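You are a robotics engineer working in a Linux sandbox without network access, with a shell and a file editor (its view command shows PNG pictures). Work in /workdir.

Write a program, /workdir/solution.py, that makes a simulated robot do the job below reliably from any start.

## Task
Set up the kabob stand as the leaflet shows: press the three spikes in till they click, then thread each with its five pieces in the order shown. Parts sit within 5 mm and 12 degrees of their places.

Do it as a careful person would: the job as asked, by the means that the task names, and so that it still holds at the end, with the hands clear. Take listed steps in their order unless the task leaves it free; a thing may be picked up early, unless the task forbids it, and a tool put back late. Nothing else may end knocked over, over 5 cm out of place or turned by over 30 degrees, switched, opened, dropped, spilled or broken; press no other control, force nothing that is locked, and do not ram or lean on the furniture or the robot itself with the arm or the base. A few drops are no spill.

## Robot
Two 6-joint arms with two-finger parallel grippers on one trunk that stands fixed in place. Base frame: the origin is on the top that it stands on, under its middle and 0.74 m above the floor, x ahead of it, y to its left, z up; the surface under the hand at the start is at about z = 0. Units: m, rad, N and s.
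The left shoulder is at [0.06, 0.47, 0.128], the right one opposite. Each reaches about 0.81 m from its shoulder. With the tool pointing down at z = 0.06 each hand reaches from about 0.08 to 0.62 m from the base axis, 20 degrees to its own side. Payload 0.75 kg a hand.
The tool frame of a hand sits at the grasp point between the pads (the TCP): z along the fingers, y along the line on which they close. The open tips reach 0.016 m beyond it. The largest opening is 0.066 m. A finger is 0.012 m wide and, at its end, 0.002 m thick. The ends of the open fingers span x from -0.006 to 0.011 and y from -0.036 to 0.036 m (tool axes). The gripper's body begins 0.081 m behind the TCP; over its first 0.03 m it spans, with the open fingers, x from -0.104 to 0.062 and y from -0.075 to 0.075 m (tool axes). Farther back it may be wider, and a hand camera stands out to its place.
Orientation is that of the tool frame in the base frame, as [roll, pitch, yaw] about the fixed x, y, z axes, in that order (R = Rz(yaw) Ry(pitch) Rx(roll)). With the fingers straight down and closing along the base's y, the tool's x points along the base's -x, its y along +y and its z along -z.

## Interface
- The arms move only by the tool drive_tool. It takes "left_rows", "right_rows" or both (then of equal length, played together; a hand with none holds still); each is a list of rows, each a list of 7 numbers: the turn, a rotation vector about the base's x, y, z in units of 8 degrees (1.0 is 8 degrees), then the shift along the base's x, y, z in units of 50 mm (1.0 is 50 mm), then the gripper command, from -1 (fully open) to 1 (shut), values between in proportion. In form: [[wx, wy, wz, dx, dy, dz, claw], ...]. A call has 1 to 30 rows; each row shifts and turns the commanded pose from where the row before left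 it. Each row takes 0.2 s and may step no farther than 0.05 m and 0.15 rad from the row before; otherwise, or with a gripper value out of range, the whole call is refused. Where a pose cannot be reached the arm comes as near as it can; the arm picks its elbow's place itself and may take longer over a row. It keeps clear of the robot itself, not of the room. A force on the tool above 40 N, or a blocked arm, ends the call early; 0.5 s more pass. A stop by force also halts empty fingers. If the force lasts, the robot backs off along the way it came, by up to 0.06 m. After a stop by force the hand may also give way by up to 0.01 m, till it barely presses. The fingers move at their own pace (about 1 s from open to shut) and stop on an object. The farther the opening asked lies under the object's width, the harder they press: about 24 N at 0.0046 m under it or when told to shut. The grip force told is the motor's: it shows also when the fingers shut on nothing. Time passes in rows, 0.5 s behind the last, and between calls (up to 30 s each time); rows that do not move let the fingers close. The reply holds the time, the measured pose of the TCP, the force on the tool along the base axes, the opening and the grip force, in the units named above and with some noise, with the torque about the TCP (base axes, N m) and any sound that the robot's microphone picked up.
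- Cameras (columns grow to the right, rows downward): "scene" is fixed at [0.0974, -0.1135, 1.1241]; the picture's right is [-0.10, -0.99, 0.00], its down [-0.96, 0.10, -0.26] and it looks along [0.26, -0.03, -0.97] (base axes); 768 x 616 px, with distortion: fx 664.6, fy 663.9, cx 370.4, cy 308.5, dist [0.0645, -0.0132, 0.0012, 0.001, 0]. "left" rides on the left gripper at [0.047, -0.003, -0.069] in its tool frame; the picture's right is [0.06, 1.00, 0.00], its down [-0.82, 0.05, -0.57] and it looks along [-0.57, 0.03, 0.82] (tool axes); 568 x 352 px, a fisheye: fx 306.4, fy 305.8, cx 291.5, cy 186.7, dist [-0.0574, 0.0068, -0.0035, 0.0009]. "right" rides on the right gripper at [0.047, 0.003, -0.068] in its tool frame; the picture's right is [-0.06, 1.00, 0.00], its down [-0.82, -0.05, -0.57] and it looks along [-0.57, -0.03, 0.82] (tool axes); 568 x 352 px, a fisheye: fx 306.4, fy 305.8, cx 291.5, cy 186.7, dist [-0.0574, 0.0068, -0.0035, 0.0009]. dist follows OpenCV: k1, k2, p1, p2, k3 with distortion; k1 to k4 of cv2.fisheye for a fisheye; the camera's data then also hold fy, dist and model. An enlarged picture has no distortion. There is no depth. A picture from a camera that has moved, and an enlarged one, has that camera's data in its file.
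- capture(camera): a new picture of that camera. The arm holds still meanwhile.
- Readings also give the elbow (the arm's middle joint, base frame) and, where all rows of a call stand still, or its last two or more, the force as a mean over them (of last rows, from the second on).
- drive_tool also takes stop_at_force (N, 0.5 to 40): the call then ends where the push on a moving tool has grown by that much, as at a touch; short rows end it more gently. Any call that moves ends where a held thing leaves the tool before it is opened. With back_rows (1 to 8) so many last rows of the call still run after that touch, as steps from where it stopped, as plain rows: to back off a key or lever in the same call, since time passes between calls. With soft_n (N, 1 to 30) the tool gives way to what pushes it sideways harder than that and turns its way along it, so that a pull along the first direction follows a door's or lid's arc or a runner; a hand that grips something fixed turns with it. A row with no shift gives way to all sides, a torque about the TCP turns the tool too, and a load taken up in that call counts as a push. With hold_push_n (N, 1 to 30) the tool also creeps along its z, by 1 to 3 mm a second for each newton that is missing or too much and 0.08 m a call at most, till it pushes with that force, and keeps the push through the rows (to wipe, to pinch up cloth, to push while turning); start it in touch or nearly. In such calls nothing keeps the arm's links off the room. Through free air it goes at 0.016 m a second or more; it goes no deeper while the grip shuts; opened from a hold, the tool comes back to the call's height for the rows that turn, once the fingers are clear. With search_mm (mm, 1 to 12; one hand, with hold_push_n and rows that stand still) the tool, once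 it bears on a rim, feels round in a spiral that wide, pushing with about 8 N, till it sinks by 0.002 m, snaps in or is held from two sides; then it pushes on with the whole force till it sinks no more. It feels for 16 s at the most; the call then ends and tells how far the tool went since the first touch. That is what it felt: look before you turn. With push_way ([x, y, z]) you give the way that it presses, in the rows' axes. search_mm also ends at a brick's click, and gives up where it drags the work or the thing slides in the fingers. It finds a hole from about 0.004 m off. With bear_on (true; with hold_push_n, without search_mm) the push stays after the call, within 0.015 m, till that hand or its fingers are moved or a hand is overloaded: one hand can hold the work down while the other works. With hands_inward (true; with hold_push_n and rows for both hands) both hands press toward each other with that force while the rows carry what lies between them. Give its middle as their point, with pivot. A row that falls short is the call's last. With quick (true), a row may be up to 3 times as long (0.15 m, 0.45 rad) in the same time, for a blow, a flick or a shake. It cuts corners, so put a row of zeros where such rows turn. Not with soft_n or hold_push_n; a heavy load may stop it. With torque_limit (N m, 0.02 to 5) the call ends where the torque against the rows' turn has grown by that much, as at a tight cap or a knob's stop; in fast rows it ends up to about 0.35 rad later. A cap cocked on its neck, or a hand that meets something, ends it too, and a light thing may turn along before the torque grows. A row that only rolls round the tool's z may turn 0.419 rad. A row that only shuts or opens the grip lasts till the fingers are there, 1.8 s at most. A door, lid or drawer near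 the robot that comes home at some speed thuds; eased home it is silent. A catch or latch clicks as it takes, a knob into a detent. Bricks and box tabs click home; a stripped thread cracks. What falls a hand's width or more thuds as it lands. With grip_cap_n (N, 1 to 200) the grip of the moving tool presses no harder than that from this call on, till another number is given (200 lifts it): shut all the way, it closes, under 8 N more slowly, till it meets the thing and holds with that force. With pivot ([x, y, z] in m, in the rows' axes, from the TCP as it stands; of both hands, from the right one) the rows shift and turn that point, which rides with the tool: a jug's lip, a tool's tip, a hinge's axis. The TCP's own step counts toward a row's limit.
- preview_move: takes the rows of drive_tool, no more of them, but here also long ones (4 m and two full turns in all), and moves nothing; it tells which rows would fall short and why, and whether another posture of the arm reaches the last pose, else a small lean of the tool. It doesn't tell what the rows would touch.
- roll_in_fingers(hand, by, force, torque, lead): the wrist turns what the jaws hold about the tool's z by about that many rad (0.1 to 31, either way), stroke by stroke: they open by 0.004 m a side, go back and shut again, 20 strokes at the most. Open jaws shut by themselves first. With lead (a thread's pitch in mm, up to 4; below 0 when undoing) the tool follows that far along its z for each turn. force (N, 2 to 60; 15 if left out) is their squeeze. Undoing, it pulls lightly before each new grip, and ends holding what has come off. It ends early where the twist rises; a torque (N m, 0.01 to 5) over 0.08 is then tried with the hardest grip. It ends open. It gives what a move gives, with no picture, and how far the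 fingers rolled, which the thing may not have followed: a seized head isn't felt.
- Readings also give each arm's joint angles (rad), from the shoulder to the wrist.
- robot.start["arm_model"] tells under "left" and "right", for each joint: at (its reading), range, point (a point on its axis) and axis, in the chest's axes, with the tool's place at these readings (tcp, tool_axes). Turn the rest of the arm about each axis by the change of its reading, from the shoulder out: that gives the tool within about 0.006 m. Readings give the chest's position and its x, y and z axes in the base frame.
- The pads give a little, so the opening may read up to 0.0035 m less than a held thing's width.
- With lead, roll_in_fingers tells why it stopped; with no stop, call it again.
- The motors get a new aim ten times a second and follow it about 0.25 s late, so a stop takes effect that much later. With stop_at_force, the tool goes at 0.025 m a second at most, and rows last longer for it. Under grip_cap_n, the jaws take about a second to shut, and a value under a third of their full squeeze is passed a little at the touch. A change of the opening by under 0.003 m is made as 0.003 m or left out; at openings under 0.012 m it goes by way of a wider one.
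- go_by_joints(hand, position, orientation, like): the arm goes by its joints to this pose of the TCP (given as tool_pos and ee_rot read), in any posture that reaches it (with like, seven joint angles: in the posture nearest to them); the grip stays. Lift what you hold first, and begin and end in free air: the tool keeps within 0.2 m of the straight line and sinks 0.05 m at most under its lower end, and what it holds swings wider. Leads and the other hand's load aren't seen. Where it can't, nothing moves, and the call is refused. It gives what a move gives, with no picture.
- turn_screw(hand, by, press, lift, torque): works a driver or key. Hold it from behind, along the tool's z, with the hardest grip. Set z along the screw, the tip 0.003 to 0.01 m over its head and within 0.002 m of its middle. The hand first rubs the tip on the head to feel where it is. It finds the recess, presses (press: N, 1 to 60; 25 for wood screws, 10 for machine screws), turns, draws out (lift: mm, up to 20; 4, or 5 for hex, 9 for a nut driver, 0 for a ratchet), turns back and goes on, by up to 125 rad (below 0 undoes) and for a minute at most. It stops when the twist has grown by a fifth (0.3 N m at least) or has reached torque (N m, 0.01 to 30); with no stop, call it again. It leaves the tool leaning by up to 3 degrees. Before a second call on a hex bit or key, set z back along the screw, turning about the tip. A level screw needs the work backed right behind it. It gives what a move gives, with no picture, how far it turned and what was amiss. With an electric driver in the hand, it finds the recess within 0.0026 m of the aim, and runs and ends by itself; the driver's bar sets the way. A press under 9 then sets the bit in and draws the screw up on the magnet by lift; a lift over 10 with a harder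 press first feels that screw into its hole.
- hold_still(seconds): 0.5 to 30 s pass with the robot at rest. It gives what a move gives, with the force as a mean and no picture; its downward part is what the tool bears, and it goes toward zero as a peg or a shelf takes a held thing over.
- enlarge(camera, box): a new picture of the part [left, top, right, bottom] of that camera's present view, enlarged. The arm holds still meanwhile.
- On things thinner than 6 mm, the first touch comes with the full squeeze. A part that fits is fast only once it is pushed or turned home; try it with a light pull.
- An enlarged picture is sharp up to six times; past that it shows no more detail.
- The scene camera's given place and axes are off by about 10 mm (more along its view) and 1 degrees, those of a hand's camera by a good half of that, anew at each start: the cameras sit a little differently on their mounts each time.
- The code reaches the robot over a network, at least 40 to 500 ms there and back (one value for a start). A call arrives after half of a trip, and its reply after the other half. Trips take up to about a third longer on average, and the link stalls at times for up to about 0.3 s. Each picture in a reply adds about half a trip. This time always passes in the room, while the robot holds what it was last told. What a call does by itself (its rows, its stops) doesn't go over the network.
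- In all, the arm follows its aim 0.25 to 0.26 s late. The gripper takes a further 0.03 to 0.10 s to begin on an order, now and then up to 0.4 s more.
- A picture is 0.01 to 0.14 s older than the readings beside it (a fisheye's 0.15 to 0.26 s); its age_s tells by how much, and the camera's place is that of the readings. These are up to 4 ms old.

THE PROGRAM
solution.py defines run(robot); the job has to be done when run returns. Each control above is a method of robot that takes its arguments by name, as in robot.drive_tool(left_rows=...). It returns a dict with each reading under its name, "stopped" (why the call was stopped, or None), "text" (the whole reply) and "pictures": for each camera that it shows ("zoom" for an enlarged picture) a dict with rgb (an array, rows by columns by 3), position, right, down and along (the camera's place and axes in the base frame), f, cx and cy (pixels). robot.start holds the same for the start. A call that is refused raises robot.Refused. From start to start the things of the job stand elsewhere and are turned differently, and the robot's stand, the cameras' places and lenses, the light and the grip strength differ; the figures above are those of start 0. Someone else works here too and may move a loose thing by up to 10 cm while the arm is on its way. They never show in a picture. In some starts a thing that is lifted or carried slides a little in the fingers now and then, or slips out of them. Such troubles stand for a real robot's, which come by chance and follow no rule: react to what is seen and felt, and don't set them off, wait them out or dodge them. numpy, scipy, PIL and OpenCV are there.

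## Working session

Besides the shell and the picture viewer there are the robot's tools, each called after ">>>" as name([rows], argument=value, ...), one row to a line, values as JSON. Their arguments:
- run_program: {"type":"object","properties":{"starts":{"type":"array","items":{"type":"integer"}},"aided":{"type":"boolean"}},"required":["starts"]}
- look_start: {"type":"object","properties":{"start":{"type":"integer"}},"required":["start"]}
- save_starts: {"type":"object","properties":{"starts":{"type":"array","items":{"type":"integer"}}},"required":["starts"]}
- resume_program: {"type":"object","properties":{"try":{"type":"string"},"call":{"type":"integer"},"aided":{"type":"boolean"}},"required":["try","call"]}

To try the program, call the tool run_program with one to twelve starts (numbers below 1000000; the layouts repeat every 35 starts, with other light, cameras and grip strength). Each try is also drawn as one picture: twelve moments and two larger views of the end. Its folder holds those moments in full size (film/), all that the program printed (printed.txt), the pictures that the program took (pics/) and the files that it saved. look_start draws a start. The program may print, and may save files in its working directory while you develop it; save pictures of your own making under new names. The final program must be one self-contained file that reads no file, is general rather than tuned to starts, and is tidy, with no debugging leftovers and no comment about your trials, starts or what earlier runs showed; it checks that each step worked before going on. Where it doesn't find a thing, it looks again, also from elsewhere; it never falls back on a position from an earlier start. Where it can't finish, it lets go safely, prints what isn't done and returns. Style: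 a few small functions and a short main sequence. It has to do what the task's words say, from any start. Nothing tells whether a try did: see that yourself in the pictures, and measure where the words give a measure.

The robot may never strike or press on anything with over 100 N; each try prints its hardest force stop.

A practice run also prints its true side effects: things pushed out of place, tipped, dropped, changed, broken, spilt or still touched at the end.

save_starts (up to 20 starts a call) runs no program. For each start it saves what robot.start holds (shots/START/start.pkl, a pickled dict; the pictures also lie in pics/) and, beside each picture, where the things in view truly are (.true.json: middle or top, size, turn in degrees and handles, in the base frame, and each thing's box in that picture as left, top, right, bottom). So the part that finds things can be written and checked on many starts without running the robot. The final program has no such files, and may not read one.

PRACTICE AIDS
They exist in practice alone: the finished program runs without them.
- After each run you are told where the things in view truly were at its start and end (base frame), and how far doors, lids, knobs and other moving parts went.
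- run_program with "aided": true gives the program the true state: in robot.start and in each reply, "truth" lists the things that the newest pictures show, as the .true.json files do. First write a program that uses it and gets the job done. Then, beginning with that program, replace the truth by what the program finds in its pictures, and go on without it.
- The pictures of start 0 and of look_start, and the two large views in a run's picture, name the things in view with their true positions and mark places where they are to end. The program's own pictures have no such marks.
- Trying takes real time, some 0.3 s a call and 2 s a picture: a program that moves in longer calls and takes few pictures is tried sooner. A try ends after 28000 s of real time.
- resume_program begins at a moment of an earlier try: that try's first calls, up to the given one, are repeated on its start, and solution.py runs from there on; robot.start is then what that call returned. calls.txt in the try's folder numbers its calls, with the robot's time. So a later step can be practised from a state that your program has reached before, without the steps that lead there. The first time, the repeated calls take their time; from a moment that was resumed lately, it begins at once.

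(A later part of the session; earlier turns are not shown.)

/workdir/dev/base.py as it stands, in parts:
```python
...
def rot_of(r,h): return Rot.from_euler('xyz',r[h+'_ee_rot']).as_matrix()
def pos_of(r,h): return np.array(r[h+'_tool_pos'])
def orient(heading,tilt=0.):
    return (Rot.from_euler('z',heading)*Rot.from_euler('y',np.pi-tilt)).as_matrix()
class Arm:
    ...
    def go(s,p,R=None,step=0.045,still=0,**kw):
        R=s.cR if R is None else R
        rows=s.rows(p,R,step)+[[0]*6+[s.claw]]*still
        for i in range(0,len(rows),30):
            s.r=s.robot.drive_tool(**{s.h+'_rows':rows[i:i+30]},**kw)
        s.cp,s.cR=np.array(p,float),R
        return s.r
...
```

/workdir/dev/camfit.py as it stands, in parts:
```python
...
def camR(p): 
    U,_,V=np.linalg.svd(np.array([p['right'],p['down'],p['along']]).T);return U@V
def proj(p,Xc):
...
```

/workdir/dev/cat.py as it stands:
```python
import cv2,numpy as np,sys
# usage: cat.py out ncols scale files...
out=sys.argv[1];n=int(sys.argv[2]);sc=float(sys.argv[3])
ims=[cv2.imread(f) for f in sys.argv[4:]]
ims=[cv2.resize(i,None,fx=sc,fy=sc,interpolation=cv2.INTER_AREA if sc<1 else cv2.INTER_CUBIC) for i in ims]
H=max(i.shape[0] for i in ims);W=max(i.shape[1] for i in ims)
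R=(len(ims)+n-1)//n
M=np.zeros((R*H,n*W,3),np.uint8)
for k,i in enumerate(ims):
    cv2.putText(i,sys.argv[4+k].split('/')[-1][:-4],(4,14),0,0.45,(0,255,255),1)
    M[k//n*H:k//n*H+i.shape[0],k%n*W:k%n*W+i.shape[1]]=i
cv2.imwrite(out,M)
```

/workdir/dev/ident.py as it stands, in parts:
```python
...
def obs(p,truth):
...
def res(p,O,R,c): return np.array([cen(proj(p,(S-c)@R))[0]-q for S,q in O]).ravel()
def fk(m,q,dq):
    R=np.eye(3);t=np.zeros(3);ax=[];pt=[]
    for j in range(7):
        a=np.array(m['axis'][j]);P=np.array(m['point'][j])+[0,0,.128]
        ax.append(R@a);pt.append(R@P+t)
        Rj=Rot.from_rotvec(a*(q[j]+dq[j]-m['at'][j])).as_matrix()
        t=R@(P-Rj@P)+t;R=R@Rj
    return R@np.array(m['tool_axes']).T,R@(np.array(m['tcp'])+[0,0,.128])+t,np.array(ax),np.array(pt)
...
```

```bash
cd /workdir/dev; cat > ident2.py <<'E'
from ident import *
np.set_printoptions(suppress=True,linewidth=200)
J=[0,1,3,4,5,6]
def true_cam(m,e,h,p,x):
    q=np.array(e['r'][h+'_joint angles']);R0,t0,ax,pt=fk(m,q,np.zeros(7))
    Rt=Rot.from_euler('xyz',e['r'][h+'_ee_rot']).as_matrix();tcp=np.array(e['r'][h+'_tool_pos'])
    g=np.array([0,0,-1.]);hand=t0-R0[:,2]*.11
    lever=lambda j,c:ax[j]@np.cross(c-pt[j],g)
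    dq=np.zeros(7);dq[J]=x[:6]
    dq[1]+=x[12]*(lever(1,hand)+.9*lever(1,(pt[3]+pt[5])/2)+.4*lever(1,pt[3]));dq[3]+=x[13]*(lever(3,hand)+.9*lever(3,(pt[3]+pt[5])/2));dq[5]+=x[14]*lever(5,hand)*3;dq[4]+=x[15]*lever(4,hand)*3
    dq[5]+=x[16]*np.tanh(lever(5,hand)/.005)
    R1,t1,_,_=fk(m,q,dq);D=R1@R0.T
    Rc=D@Rt@Rot.from_rotvec(x[6:9]).as_matrix()@Rt.T@camR(p)
    c=tcp+(t1-t0)+D@(p['position']-tcp+Rt@x[9:12])
    return Rc,c
for f in sys.argv[1:]:
  log=pickle.load(open(f,'rb'));AM=log[0]['start']['arm_model']
  for h in ('right','left'):
    D=[(e,e['cap']['pictures'][h],obs(e['cap']['pictures'][h],e['cap']['truth'])) for e in log if e['h']==h]
    D=[d for d in D if d[2]]
    for name,free in (('joints',list(range(6))),('+mount',list(range(12))),('+sag',list(range(16))),('+lash',list(range(17)))):
        def F(y):
            x=np.zeros(17);x[free]=y
            return np.r_[np.concatenate([res(p,O,*true_cam(AM[h],e,h,p,x)) for e,p,O in D]),x/np.r_[[.03]*6,[.01]*3,[.004]*3,[.03]*5]*.5]
        jac=lambda x:np.array([(F(x+d)-F(x-d))/1e-3 for d in np.eye(len(x))*5e-4]).T
        s=least_squares(F,np.zeros(len(free)),jac,loss='soft_l1',max_nfev=12)
        x=np.zeros(17);x[free]=s.x
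        print(h,name,len(s.fun)//2,np.percentile(abs(s.fun[:-17]),[50,80]).round(2),np.degrees(x[:6]).round(1),np.degrees(x[6:9]).round(1),(x[9:12]*1000).round(1),np.degrees(x[12:]).round(1))
E
python3 ident2.py ../runs/006_start{0,2,10}/log.pkl
```

```text
right joints 105 [1.5  3.14] [-0.5  1.9 -1.3 -0.9  0.9  1.3] [0. 0. 0.] [0. 0. 0.] [0. 0. 0. 0. 0.]
right +mount 105 [0.44 0.8 ] [ 0.1  0.2  0.2 -0.6  0.6  1.6] [0.3 0.3 0.3] [-8.8 -5.3  4.5] [0. 0. 0. 0. 0.]
right +sag 105 [0.44 0.82] [ 0.1  0.5 -0.4 -0.6  0.9  1.7] [0.3 0.2 0.1] [-8.1 -5.2  5.8] [-0.3  0.4  0.5  1.   0. ]
right +lash 105 [0.44 0.82] [ 0.1  0.5 -0.4 -0.6  0.9  1.7] [0.3 0.2 0.2] [-8.1 -5.2  5.8] [-0.3  0.4  0.6  1.  -0. ]
left joints 151 [0.99 2.02] [-0.4 -1.   2.4  2.8 -3.3  1.8] [0. 0. 0.] [0. 0. 0.] [0. 0. 0. 0. 0.]
left +mount 151 [0.8  1.56] [-0.6 -0.8  1.5  2.7 -2.8  1.6] [ 0.1 -0.  -0.1] [ 3.8 -1.6  3.3] [0. 0. 0. 0. 0.]
left +sag 151 [0.65 1.31] [-0.5 -2.   4.5  2.6 -3.1  1.5] [ 0.   0.1 -0.1] [ 1.9 -1.9  4. ] [ 1.  -5.4  2.6  1.8  0. ]
left +lash 151 [0.84 1.96] [-0.3 -0.  -0.2  2.5 -1.6  1. ] [-0.  -0.3 -1. ] [ 6.7 -2.5  7.5] [ 0.  -0.1 -0.   0.2 -0. ]
right joints 133 [0.75 1.61] [ 0.3  1.1 -1.1 -2.8  1.7 -1.4] [0. 0. 0.] [0. 0. 0.] [0. 0. 0. 0. 0.]
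right +mount 133 [0.5  1.08] [ 0.5  1.  -0.9 -2.5  1.5 -1. ] [ 0.5 -0.2 -0.3] [ 1.1 -0.7  1.7] [0. 0. 0. 0. 0.]
right +sag 133 [0.45 1.04] [ 0.5  1.3 -2.2 -2.5  1.6 -1. ] [ 0.5 -0.3 -0.3] [ 1.6 -0.7  1.4] [-0.3  2.8 -1.5  0.   0. ]
right +lash 133 [0.45 1.06] [ 0.5  1.3 -2.2 -2.5  1.6 -1. ] [ 0.5 -0.3 -0.3] [ 1.7 -0.7  1.4] [-0.3  2.7 -1.2  0.  -0. ]
left joints 129 [1.67 3.48] [-1.8 -1.3  1.1  1.6  0.9 -2.8] [0. 0. 0.] [0. 0. 0.] [0. 0. 0. 0. 0.]
left +mount 129 [0.37 0.83] [-0.9  0.6 -0.5  1.9  1.2 -2. ] [-0.2 -0.4  0. ] [ 8.9  7.1 -6. ] [0. 0. 0. 0. 0.]
left +sag 129 [0.32 0.79] [-0.8  0.6  0.5  1.8  0.9 -2. ] [-0.2 -0.4  0. ] [ 9.2  7.4 -7.9] [ 0.1 -1.5 -0.5 -1.8  0. ]
left +lash 129 [0.35 0.83] [-0.8  0.4  0.1  1.8  0.8 -1.6] [-0.2 -0.4  0.4] [ 8.8  7.7 -8.1] [ 0.2 -0.5  0.2 -1.7 -0.1]/workdir/dev/camfit.py:21: RuntimeWarning: invalid value encountered in sqrt
  else: P=np.vstack([np.c_[np.sqrt(r*r-z*z)*np.cos(a),np.sqrt(r*r-z*z)*np.sin(a),a*0+z] for z in np.linspace(-h,h,7)])
Traceback (most recent call last):
  File "/workdir/dev/ident2.py", line 19, in <module>
    D=[(e,e['cap']['pictures'][h],obs(e['cap']['pictures'][h],e['cap']['truth'])) for e in log if e['h']==h]
                                  ~~~^^^^^^^^^^^^^^^^^^^^^^^^^^^^^^^^^^^^^^^^^^^
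  File "/workdir/dev/ident.py", line 20, in obs
    C=[(np.linalg.norm(b[0]-q),b) for b in B[t['name'][:4]] if .72<b[1]/a<1.15]
                                           ~^^^^^^^^^^^^^^^
KeyError: 'stee'
```

```bash
cd /workdir/dev; python3 - <<'E'
import pickle
for s in (0,2,10):
    log=pickle.load(open(f'../runs/006_start{s}/log.pkl','rb'));S=set()
    for e in log:
        for t in e['cap']['truth']:
            if t['name'][:4] not in('iron','zucc','beef','red ','pane','yell'): S.add(str(t))
    print(s,*S,sep='\n')
E
cat > tips.py <<'E'
from camfit import *
out=[]
for i in range(0,35,4):
    d=pickle.load(open(f'/workdir/shots/{i}/start.pkl','rb'))
    for h in ('left','right'):
        p=d['pictures'][h];im=p['rgb'].copy()
        Rt=Rot.from_euler('xyz',d[h+'_ee_rot']).as_matrix();tcp=np.array(d[h+'_tool_pos'])
        P=np.array([[x,y,.016] for x in (-.004,.004) for y in (-.033,.033)]+[[0,0,0]])@Rt.T+tcp
        for q in proj(p,(P-p['position'])@camR(p)): cv2.circle(im,tuple(q.round().astype(int)),2,(0,255,0),-1)
        out.append(im[80:240,130:450])
cv2.imwrite('a.png',np.vstack([np.hstack(out[i:i+4]) for i in range(0,16,4)])[:,:,::-1])
E
python3 tips.py
```

```text
0
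2
10
{'name': 'steel spike', 'centre': [0.504, 0.215, 0.1], 'size': [0.026, 0.026, 0.168], 'yaw': -90.0, 'tilt': 0, 'foot_top_z': [0.016, 0.184]}
```

View /workdir/dev/a.png

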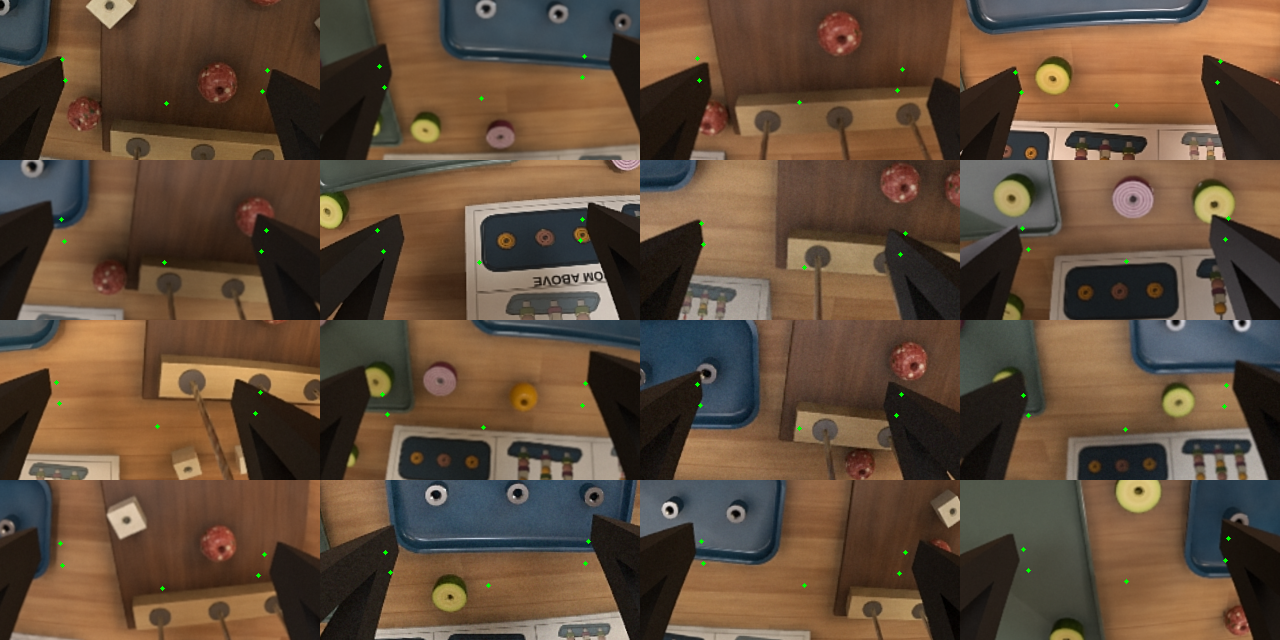

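```bash
cd /workdir; cat dev/base.py > solution.py; cat >> solution.py <<'E'
def unit(v): return v/np.linalg.norm(v)
def zoom(robot,a,pts,pad):
    p0=robot.start['pictures'][a.h];R0=rot_of(robot.start,a.h)
    Rc=rot_of(a.r,a.h)@R0.T@np.array([p0['right'],p0['down'],p0['along']]).T
    c=pos_of(a.r,a.h)+rot_of(a.r,a.h)@R0.T@(p0['position']-pos_of(robot.start,a.h))
    X=(pts-c)@Rc;r=np.hypot(X[:,0],X[:,1]);uv=X[:,:2]*(np.arctan2(r,X[:,2])/r*p0['f'])[:,None]+[p0['cx'],p0['cy']]
    box=[float(v) for v in np.r_[uv.min(0)-pad,uv.max(0)+pad]]
    try: return robot.enlarge(camera=a.h,box=box)
    except robot.Refused as e:
        print('refused',box,e);return robot.enlarge(camera=a.h,box=[float(v) for v in np.clip(box,0,[568,352,568,352])])
def run(robot):
    L,R=Arm(robot,'left'),Arm(robot,'right')
    log=[]
    for a in (L,R): a.go([a.cp[0],a.cp[1],.3])
    L.go([.25,.72,.3],orient(.8));R.go([.25,-.72,.3],orient(-.8))
    log.append(dict(h='scene',cap=robot.enlarge(camera='scene',box=[0,0,768,616]),start=robot.start))
    pan=[t for t in robot.start['truth'] if t['name']=='iron drip pan'][0]
    C=np.array(pan['centre'])+[0,0,.012];ax=np.array([np.cos(np.radians(pan['yaw'])),np.sin(np.radians(pan['yaw'])),0])
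    rng=np.random.default_rng(0)
    for a,sg in ((R,-1),(L,1)):
        S=np.array([.06,sg*.47,0]);d=C-S;az=np.arctan2(d[1],d[0]);D=np.hypot(*d[:2])
        for k in range(16):
            while 1:
                r=min(D,.5)-rng.uniform(0,.2);b=az+rng.uniform(-.4,.4)
                p=S+[r*np.cos(b),r*np.sin(b),rng.uniform(.22 if sg>0 else .16,.3)]
                if .16<p[0]<.4:break
            z=unit(C-p);y=unit(np.cross([np.cos(az),np.sin(az),0],z));Rr=np.c_[np.cross(y,z),y,z]
            Rr=Rr@Rot.from_euler('ZY',[rng.uniform(-1,1),rng.uniform(.25,.4)]).as_matrix()
            a.go(p,Rr,still=1)
            log.append(dict(h=a.h,tag='sock',r=a.r,cap=zoom(robot,a,np.array([C-.08*ax,C+.08*ax]),35)))
        a.go([.25,sg*.4,.25],orient(0,-.3),still=1)
        for claw in (-1,0,.7):
            a.claw=claw;a.go(a.cp,still=4)
            log.append(dict(h=a.h,tag='tips',r=a.r,cap=robot.enlarge(camera=a.h,box=[130,60,450,240])))
        a.claw=-1
        a.go([.25,sg*.72,.3],orient(sg*.8))
    pickle.dump(log,open('log.pkl','wb'))
E
```

```text
(no output)
```

>>> run_program(starts=[0,4,9,21], aided=true)

```text
start 0: the program ran to its end; ended at 103 s after 85 calls; force stops 0; side effects: none; picture: runs/007_start0/film.png
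truly, at the start (base frame, m): iron drip pan middle [0.347, -0.149, 0.013], turned -97.0 degrees; zucchini wheel middle [0.488, -0.413, 0.014], turned -97.0 degrees; beef meatball middle [0.32, 0.169, 0.028], turned -10.0 degrees; red onion wheel middle [0.525, -0.223, 0.009], turned 171.0 degrees; paneer cube middle [0.345, 0.253, 0.025], turned 145.0 degrees; yellow tomato middle [0.159, -0.189, 0.015], turned 128.0 degrees; red onion wheel middle [0.39, -0.485, 0.013], turned -88.0 degrees; paneer cube middle [0.4, 0.292, 0.013], turned 75.0 degrees; yellow tomato middle [0.583, -0.567, 0.015], turned 136.0 degrees; zucchini wheel middle [0.506, -0.328, 0.01], turned -60.0 degrees; beef meatball middle [0.42, 0.145, 0.028], turned -88.0 degrees; zucchini wheel middle [0.175, -0.271, 0.01], turned 61.0 degrees; beef meatball middle [0.48, 0.013, 0.018], turned -67.0 degrees; red onion wheel middle [0.14, -0.35, 0.009], turned -71.0 degrees; paneer cube middle [0.354, 0.043, 0.025], turned 138.0 degrees; yellow tomato middle [0.489, -0.532, 0.019], turned 109.0 degrees
truly, at the end (base frame, m): iron drip pan middle [0.347, -0.149, 0.013], turned -97.0 degrees; zucchini wheel middle [0.488, -0.413, 0.014], turned -97.0 degrees; beef meatball middle [0.32, 0.169, 0.028], turned -10.0 degrees; red onion wheel middle [0.525, -0.223, 0.009], turned 171.0 degrees; paneer cube middle [0.345, 0.253, 0.025], turned 145.0 degrees; yellow tomato middle [0.159, -0.189, 0.015], turned 128.0 degrees; red onion wheel middle [0.39, -0.485, 0.013], turned -88.0 degrees; paneer cube middle [0.4, 0.292, 0.013], turned 75.0 degrees; yellow tomato middle [0.583, -0.567, 0.015], turned 136.0 degrees; zucchini wheel middle [0.506, -0.328, 0.01], turned -60.0 degrees; beef meatball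 middle [0.42, 0.145, 0.028], turned -88.0 degrees; zucchini wheel middle [0.175, -0.271, 0.01], turned 61.0 degrees; beef meatball middle [0.48, 0.013, 0.018], turned -67.0 degrees; red onion wheel middle [0.14, -0.35, 0.009], turned -71.0 degrees; paneer cube middle [0.354, 0.043, 0.025], turned 138.0 degrees; yellow tomato middle [0.489, -0.532, 0.019], turned 109.0 degrees

start 4: the program ran to its end; ended at 110 s after 85 calls; force stops 0; side effects: none; picture: runs/007_start4/film.png
truly, at the start (base frame, m): iron drip pan middle [0.311, -0.195, 0.013], turned -88.0 degrees; zucchini wheel middle [0.438, -0.413, 0.014], turned -97.0 degrees; beef meatball middle [0.46, 0.033, 0.016], turned -151.0 degrees; red onion wheel middle [0.281, -0.449, 0.013], turned 173.0 degrees; paneer cube middle [0.226, 0.299, 0.018], turned 61.0 degrees; yellow tomato middle [0.097, -0.237, 0.015], turned 37.0 degrees; red onion wheel middle [0.34, -0.485, 0.013], turned -88.0 degrees; paneer cube middle [0.179, 0.223, 0.019], turned 23.0 degrees; yellow tomato middle [0.218, -0.451, 0.019], turned 63.0 degrees; zucchini wheel middle [0.54, -0.528, 0.01], turned 51.0 degrees; beef meatball middle [0.368, 0.167, 0.028], turned -87.0 degrees; zucchini wheel middle [0.442, -0.234, 0.01], turned -79.0 degrees; beef meatball middle [0.177, 0.166, 0.016], turned -49.0 degrees; red onion wheel middle [0.148, -0.587, 0.009], turned 45.0 degrees; paneer cube middle [0.169, -0.218, 0.013], turned 146.0 degrees; yellow tomato middle [0.466, -0.658, 0.015], turned 86.0 degrees
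truly, at the end (base frame, m): iron drip pan middle [0.311, -0.195, 0.013], turned -88.0 degrees; zucchini wheel middle [0.438, -0.413, 0.014], turned -97.0 degrees; beef meatball middle [0.46, 0.033, 0.016], turned -151.0 degrees; red onion wheel middle [0.281, -0.449, 0.013], turned 173.0 degrees; paneer cube middle [0.226, 0.299, 0.018], turned 61.0 degrees; yellow tomato middle [0.097, -0.237, 0.015], turned 37.0 degrees; red onion wheel middle [0.34, -0.485, 0.013], turned -88.0 degrees; paneer cube middle [0.179, 0.223, 0.019], turned 23.0 degrees; yellow tomato middle [0.218, -0.451, 0.019], turned 63.0 degrees; zucchini wheel middle [0.54, -0.528, 0.01], turned 51.0 degrees; beef meatball middle [0.368, 0.167, 0.028], turned -87.0 degrees; zucchini wheel middle [0.442, -0.234, 0.01], turned -79.0 degrees; beef meatball middle [0.177, 0.166, 0.016], turned -49.0 degrees; red onion wheel middle [0.148, -0.587, 0.009], turned 45.0 degrees; paneer cube middle [0.169, -0.218, 0.013], turned 146.0 degrees; yellow tomato middle [0.466, -0.658, 0.015], turned 86.0 degrees

start 9: the program ran to its end; ended at 108 s after 85 calls; force stops 0; side effects: none; picture: runs/007_start9/film.png
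truly, at the start (base frame, m): iron drip pan middle [0.398, -0.058, 0.013], turned -79.0 degrees; zucchini wheel middle [0.488, -0.313, 0.014], turned -97.0 degrees; beef meatball middle [0.597, 0.184, 0.016], turned -166.0 degrees; red onion wheel middle [0.504, -0.245, 0.009], turned 125.0 degrees; paneer cube middle [0.402, 0.37, 0.025], turned 157.0 degrees; yellow tomato middle [0.148, -0.278, 0.015], turned 13.0 degrees; red onion wheel middle [0.39, -0.385, 0.013], turned -88.0 degrees; paneer cube middle [0.272, -0.009, 0.013], turned -107.0 degrees; yellow tomato middle [0.325, -0.362, 0.019], turned -141.0 degrees; zucchini wheel middle [0.251, -0.538, 0.01], turned -149.0 degrees; beef meatball middle [0.397, 0.256, 0.028], turned -90.0 degrees; zucchini wheel middle [0.322, -0.434, 0.014], turned -89.0 degrees; beef meatball middle [0.569, 0.374, 0.016], turned 54.0 degrees; red onion wheel middle [0.503, -0.459, 0.013], turned 151.0 degrees; paneer cube middle [0.261, -0.068, 0.013], turned 116.0 degrees; yellow tomato middle [0.407, -0.548, 0.015], turned -166.0 degrees
truly, at the end (base frame, m): iron drip pan middle [0.398, -0.058, 0.013], turned -79.0 degrees; zucchini wheel middle [0.488, -0.313, 0.014], turned -97.0 degrees; beef meatball middle [0.597, 0.184, 0.016], turned -166.0 degrees; red onion wheel middle [0.504, -0.245, 0.009], turned 125.0 degrees; paneer cube middle [0.402, 0.37, 0.025], turned 157.0 degrees; yellow tomato middle [0.148, -0.278, 0.015], turned 13.0 degrees; red onion wheel middle [0.39, -0.385, 0.013], turned -88.0 degrees; paneer cube middle [0.272, -0.009, 0.013], turned -107.0 degrees; yellow tomato middle [0.325, -0.362, 0.019], turned -141.0 degrees; zucchini wheel middle [0.251, -0.538, 0.01], turned -149.0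 degrees; beef meatball middle [0.397, 0.256, 0.028], turned -90.0 degrees; zucchini wheel middle [0.322, -0.434, 0.014], turned -89.0 degrees; beef meatball middle [0.569, 0.374, 0.016], turned 54.0 degrees; red onion wheel middle [0.503, -0.459, 0.013], turned 151.0 degrees; paneer cube middle [0.261, -0.068, 0.013], turned 116.0 degrees; yellow tomato middle [0.407, -0.548, 0.015], turned -166.0 degrees

start 21: the program crashed; ended at 49 s after 44 calls; force stops 1, the hardest at 91 N; side effects: none; picture: runs/007_start21/film.png
truly, at the start (base frame, m): iron drip pan middle [0.398, 0.144, 0.013], turned -92.0 degrees; zucchini wheel middle [0.488, -0.063, 0.014], turned -97.0 degrees; beef meatball middle [0.588, 0.582, 0.016], turned 156.0 degrees; red onion wheel middle [0.255, 0.039, 0.009], turned 58.0 degrees; paneer cube middle [0.494, 0.336, 0.013], turned 14.0 degrees; yellow tomato middle [0.417, -0.305, 0.015], turned 32.0 degrees; red onion wheel middle [0.39, -0.135, 0.013], turned -88.0 degrees; paneer cube middle [0.479, 0.666, 0.013], turned -74.0 degrees; yellow tomato middle [0.134, -0.237, 0.015], turned 32.0 degrees; zucchini wheel middle [0.428, -0.045, 0.014], turned -101.0 degrees; beef meatball middle [0.42, 0.495, 0.028], turned -88.0 degrees; zucchini wheel middle [0.287, -0.226, 0.014], turned 128.0 degrees; beef meatball middle [0.257, 0.597, 0.028], turned -128.0 degrees; red onion wheel middle [0.671, -0.128, 0.009], turned 54.0 degrees; paneer cube middle [0.289, 0.658, 0.013], turned 118.0 degrees; yellow tomato middle [0.491, -0.121, 0.019], turned 75.0 degrees
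truly, at the end (base frame, m): iron drip pan middle [0.398, 0.144, 0.013], turned -92.0 degrees; zucchini wheel middle [0.488, -0.063, 0.014], turned -97.0 degrees; beef meatball middle [0.588, 0.582, 0.016], turned 156.0 degrees; red onion wheel middle [0.255, 0.039, 0.009], turned 58.0 degrees; paneer cube middle [0.494, 0.336, 0.013], turned 14.0 degrees; yellow tomato middle [0.417, -0.305, 0.015], turned 32.0 degrees; red onion wheel middle [0.39, -0.135, 0.013], turned -88.0 degrees; paneer cube middle [0.479, 0.666, 0.013], turned -74.0 degrees; yellow tomato middle [0.134, -0.237, 0.015], turned 32.0 degrees; zucchini wheel middle [0.428, -0.045, 0.014], turned -101.0 degrees; beef meatball middle [0.42, 0.495, 0.028], turned -88.0 degrees; zucchini wheel middle [0.287, -0.226, 0.014], turned 128.0 degrees; beef meatball middle [0.257, 0.597, 0.028], turned -128.0 degrees; red onion wheel middle [0.671, -0.128, 0.009], turned 54.0 degrees; paneer cube middle [0.289, 0.658, 0.013], turned 118.0 degrees; yellow tomato middle [0.491, -0.121, 0.019], turned 75.0 degrees
.730632905758 is not a number from 0 to 352
refused [262.78212790059445, -4.539453527587568, 341.5214848174613, 148.62034995999392] -4.539453527587568 is not a number from 0 to 352
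refused [284.24067486200056, -28.708302405256973, 410.30714522846324, 148.1565933128744] -28.708302405256973 is not a number from 0 to 352
refused [281.8124555599844, -28.38433092055996, 408.5992921037791, 149.09921428333882] -28.38433092055996 is not a number from 0 to 352
refused [323.3290971642504, -148.24138725482538, 429.3010630810322, 8.197325766043008] -148.24138725482538 is not a number from 0 to 352
refused [317.87034179614426, -147.91744063101828, 423.47030065416004, 6.345744825333952] -147.91744063101828 is not a number from 0 to 352
refused [284.3338911781967, -178.07641053751888, 383.6967191493836, 48.507482478408065] -178.07641053751888 is not a number from 0 to 352
refused [106.87343330305404, -128.4510403538187, 313.3236162559298, -52.41354626011804] -128.4510403538187 is not a number from 0 to 352
Traceback (most recent call last):
  File "solution.py", line 33, in zoom
    try: return robot.enlarge(camera=a.h,box=box)
                ~~~~~~~~~~~~~^^^^^^^^^^^^^^^^^^^^
Refused: -128.4510403538187 is not a number from 0 to 352

During handling of the above exception, another exception occurred:

Traceback (most recent call last):
  File "solution.py", line 55, in run
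    log.append(dict(h=a.h,tag='sock',r=a.r,cap=zoom(robot,a,np.array([C-.08*ax,C+.08*ax]),35)))
                                               ~~~~^^^^^^^^^^^^^^^^^^^^^^^^^^^^^^^^^^^^^^^^^^
  File "solution.py", line 35, in zoom
    print('refused',box,e);return robot.enlarge(camera=a.h,box=[float(v) for v in np.clip(box,0,[568,352,568,352])])
                                  ~~~~~~~~~~~~~^^^^^^^^^^^^^^^^^^^^^^^^^^^^^^^^^^^^^^^^^^^^^^^^^^^^^^^^^^^^^^^^^^^^^
Refused: the box must be [left, top, right, bottom]
```

View /workdir/runs/007_start21/film.png

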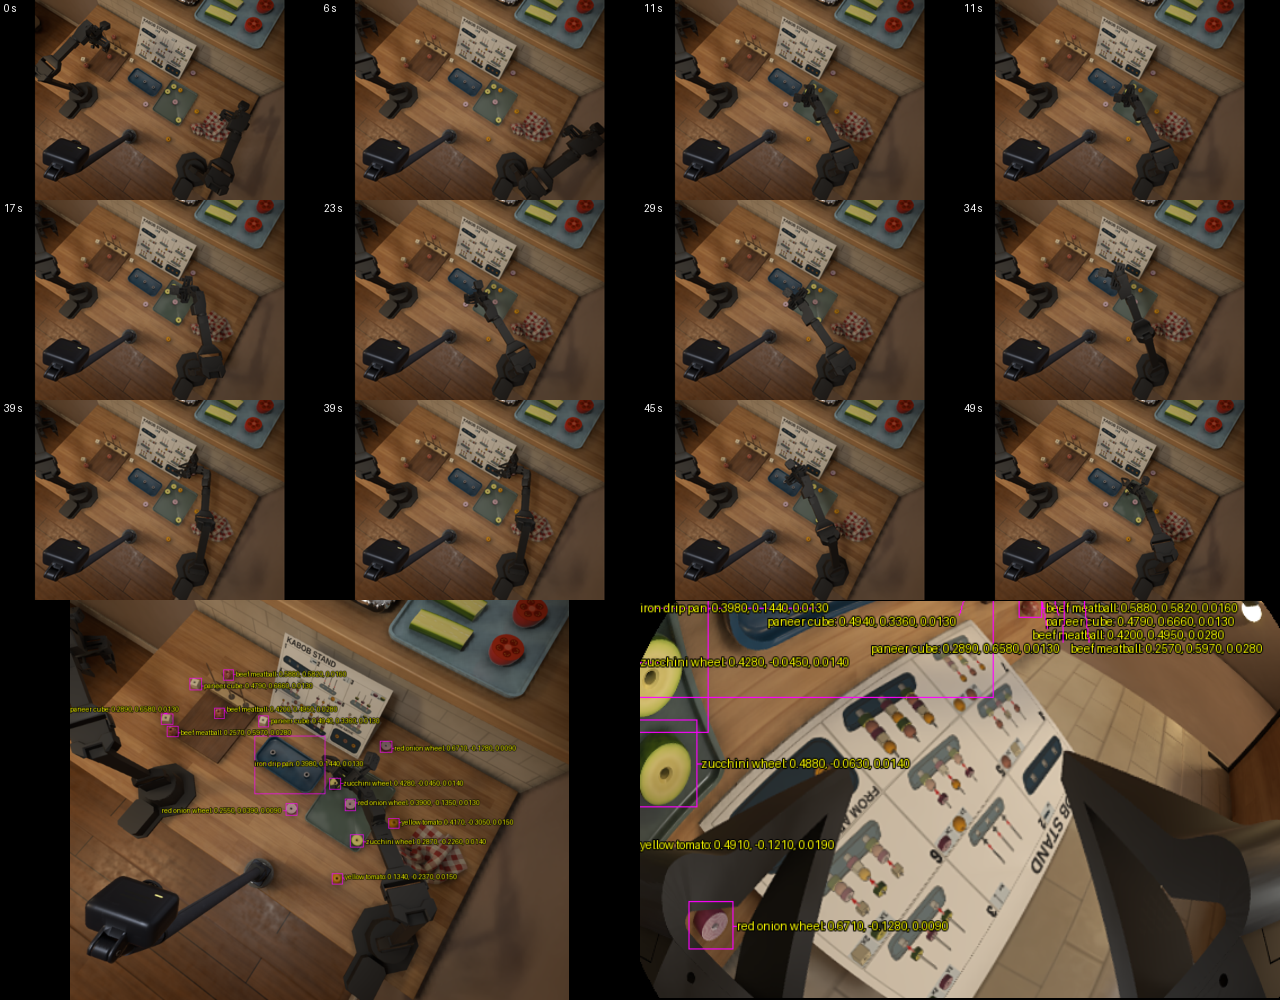

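```bash
cd /workdir; tail -12 runs/007_start21/calls.txt; grep -v "s drive_tool$\|s enlarge$" runs/007_start21/calls.txt
```

```text
21 31.7 s enlarge
22 33.8 s drive_tool
23 34.4 s enlarge
24 35.6 s drive_tool
25 36.2 s enlarge
26 39.1 s drive_tool
27 39.7 s enlarge
28 41.0 s drive_tool
29 41.7 s enlarge
30 44.0 s drive_tool
31 44.6 s enlarge
32 47.8 s drive_tool
```

```bash
cd /workdir/dev; cat > ortho.py <<'E'
from camfit import *
import json
out=[]
for i in (0,4,21,28,11,33):
    d=pickle.load(open(f'/workdir/shots/{i}/start.pkl','rb'));p=d['pictures']['scene']
    X,Y=np.meshgrid(np.arange(.9,-.15,-.003),np.arange(1.1,-1.1,-.003),indexing='ij')
    Xc=(np.c_[X.ravel(),Y.ravel(),X.ravel()*0]-p['position'])@camR(p)
    uv=(Xc[:,:2]/Xc[:,2:]);r2=(uv**2).sum(1,keepdims=True).clip(0,1.5);k=p['dist']
    uv=(uv*(1+k[0]*r2+k[1]*r2**2)*p['f']+[p['cx'],p['cy']]).reshape(*X.shape,2).astype(np.float32)
    im=cv2.remap(p['rgb'],uv,None,1)
    for x in np.arange(0,.9,.2): r=int((.9-x)/.003);im[r,::3]=255;cv2.putText(im,f'{x:.1f}',(2,r),0,.4,(255,255,0))
    for y in np.arange(-1,1.1,.2): c=int((1.1-y)/.003);im[::3,c]=255;cv2.putText(im,f'{y:.1f}',(c,345),0,.4,(255,255,0))
    cv2.putText(im,str(i),(40,20),0,.7,(0,255,255),2);out.append(im)
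cv2.imwrite('a.png',np.vstack([np.hstack(out[i:i+2]) for i in range(0,6,2)])[:,:,::-1])
# leaflet pose
K=np.array([[1708.9,0,308.9],[0,1708.9,781.7],[0,0,1]]);p=pickle.load(open('/workdir/shots/0/start.pkl','rb'))['pictures']['scene']
ray=lambda q:camR(p)@np.linalg.solve(K,np.r_[q,1.]);c=p['position']
b=[c-ray(q)*c[2]/ray(q)[2] for q in([89,550],[691,500])];print(b)
e=(b[1]-b[0])/np.linalg.norm(b[1]-b[0])
for q,bb in(([14,131],b[0]),([746,71],b[1])): print(c+ray(q)*((bb-c)@e)/(ray(q)@e))
# piece range
P=[]
for i in range(35):
    T={tuple(t['centre']) for c in ['scene','left','right'] for t in json.load(open(f'/workdir/shots/{i}/pics/000_{c}.true.json'))['things']}
    P+=list(T)
P=np.array(P);print(np.percentile(P[:,:2],[0,1,99,100],axis=0));D=np.minimum(np.hypot(P[:,0]-.06,P[:,1]-.47),np.hypot(P[:,0]-.06,P[:,1]+.47));print(np.sort(D)[:8].round(3),np.sort(D)[-12:].round(3),np.sort(np.hypot(*P[:,:2].T))[:8])
E
python3 ortho.py
```

```text
[array([ 0.58260737, -0.0071926 ,  0.        ]), array([ 0.57689465, -0.43664617,  0.        ])]
[ 0.72146667 -0.00903974  0.28102356]
[ 0.73500618 -0.43874941  0.2581087 ]
[[ 0.096   -0.658  ]
 [ 0.125   -0.637  ]
 [ 0.65146  0.55282]
 [ 0.707    0.666  ]]
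[0.135 0.143 0.144 0.146 0.149 0.156 0.157 0.158] [0.613 0.617 0.621 0.625 0.628 0.63  0.63  0.634 0.648 0.649 0.697 0.7  ] [0.13839798 0.14179563 0.14996666 0.17088007 0.18760864 0.18886238
 0.19240842 0.19535864]
```

View /workdir/dev/a.png

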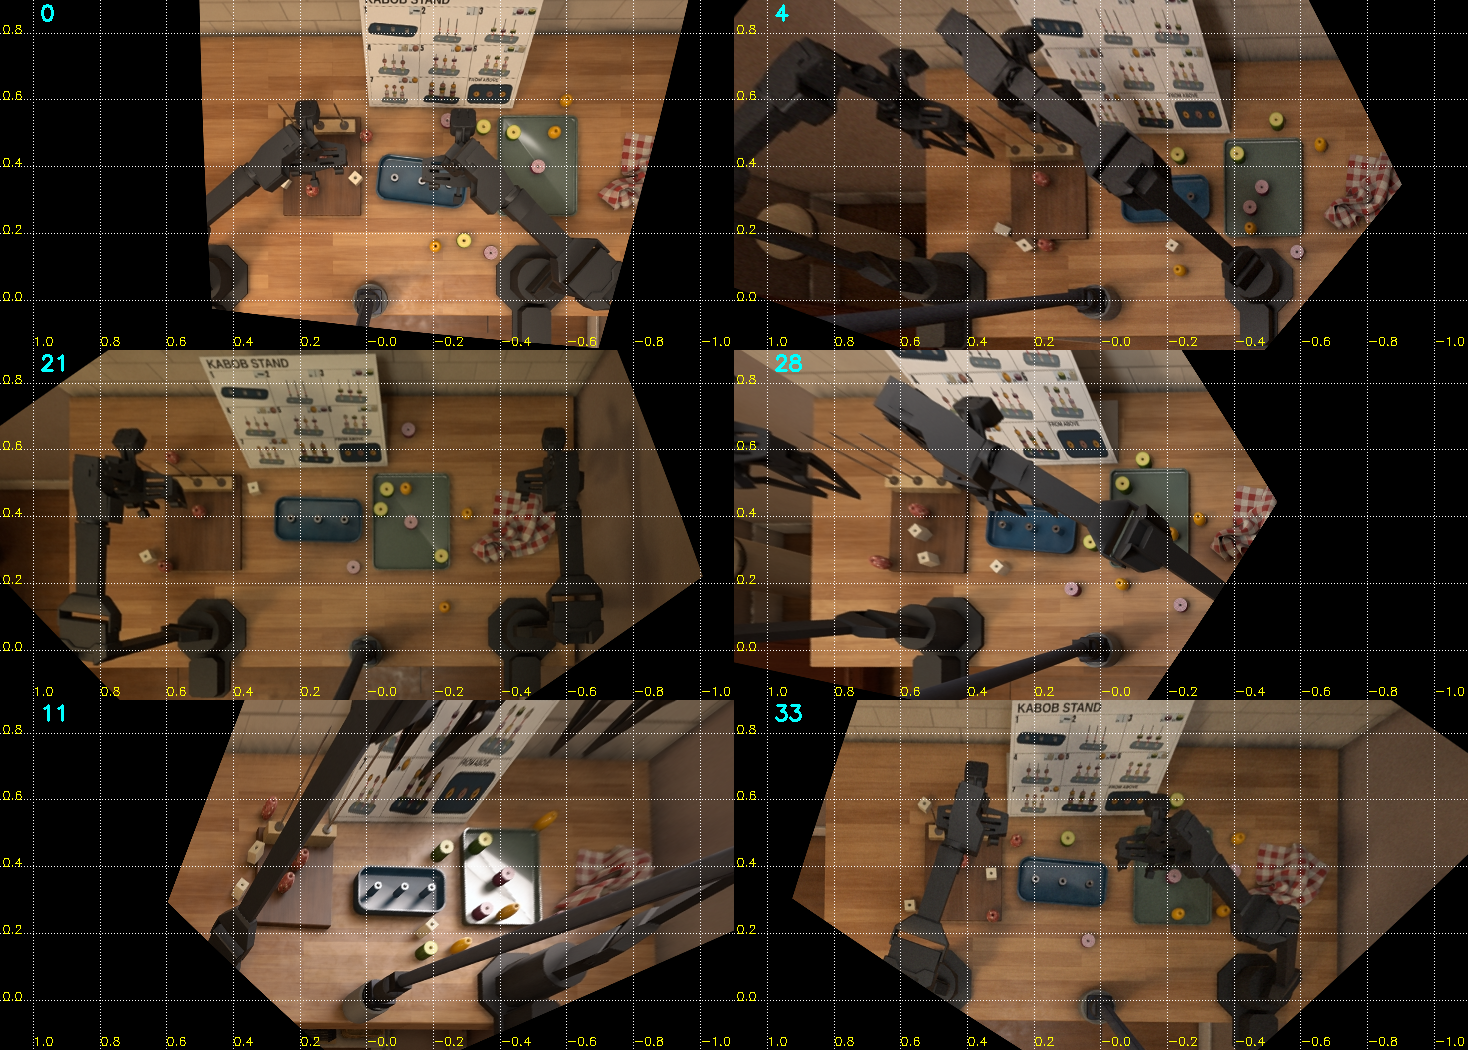

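```bash
cd /workdir; F=""; for s in 0 4 9; do F="$F $(ls runs/007_start$s/pics/*zoom.png | sed -n '2p;5p;18p;20p;23p;27p')"; done; python3 dev/cat.py dev/a.png 6 0.45 $F
```

```text
(no output)
```

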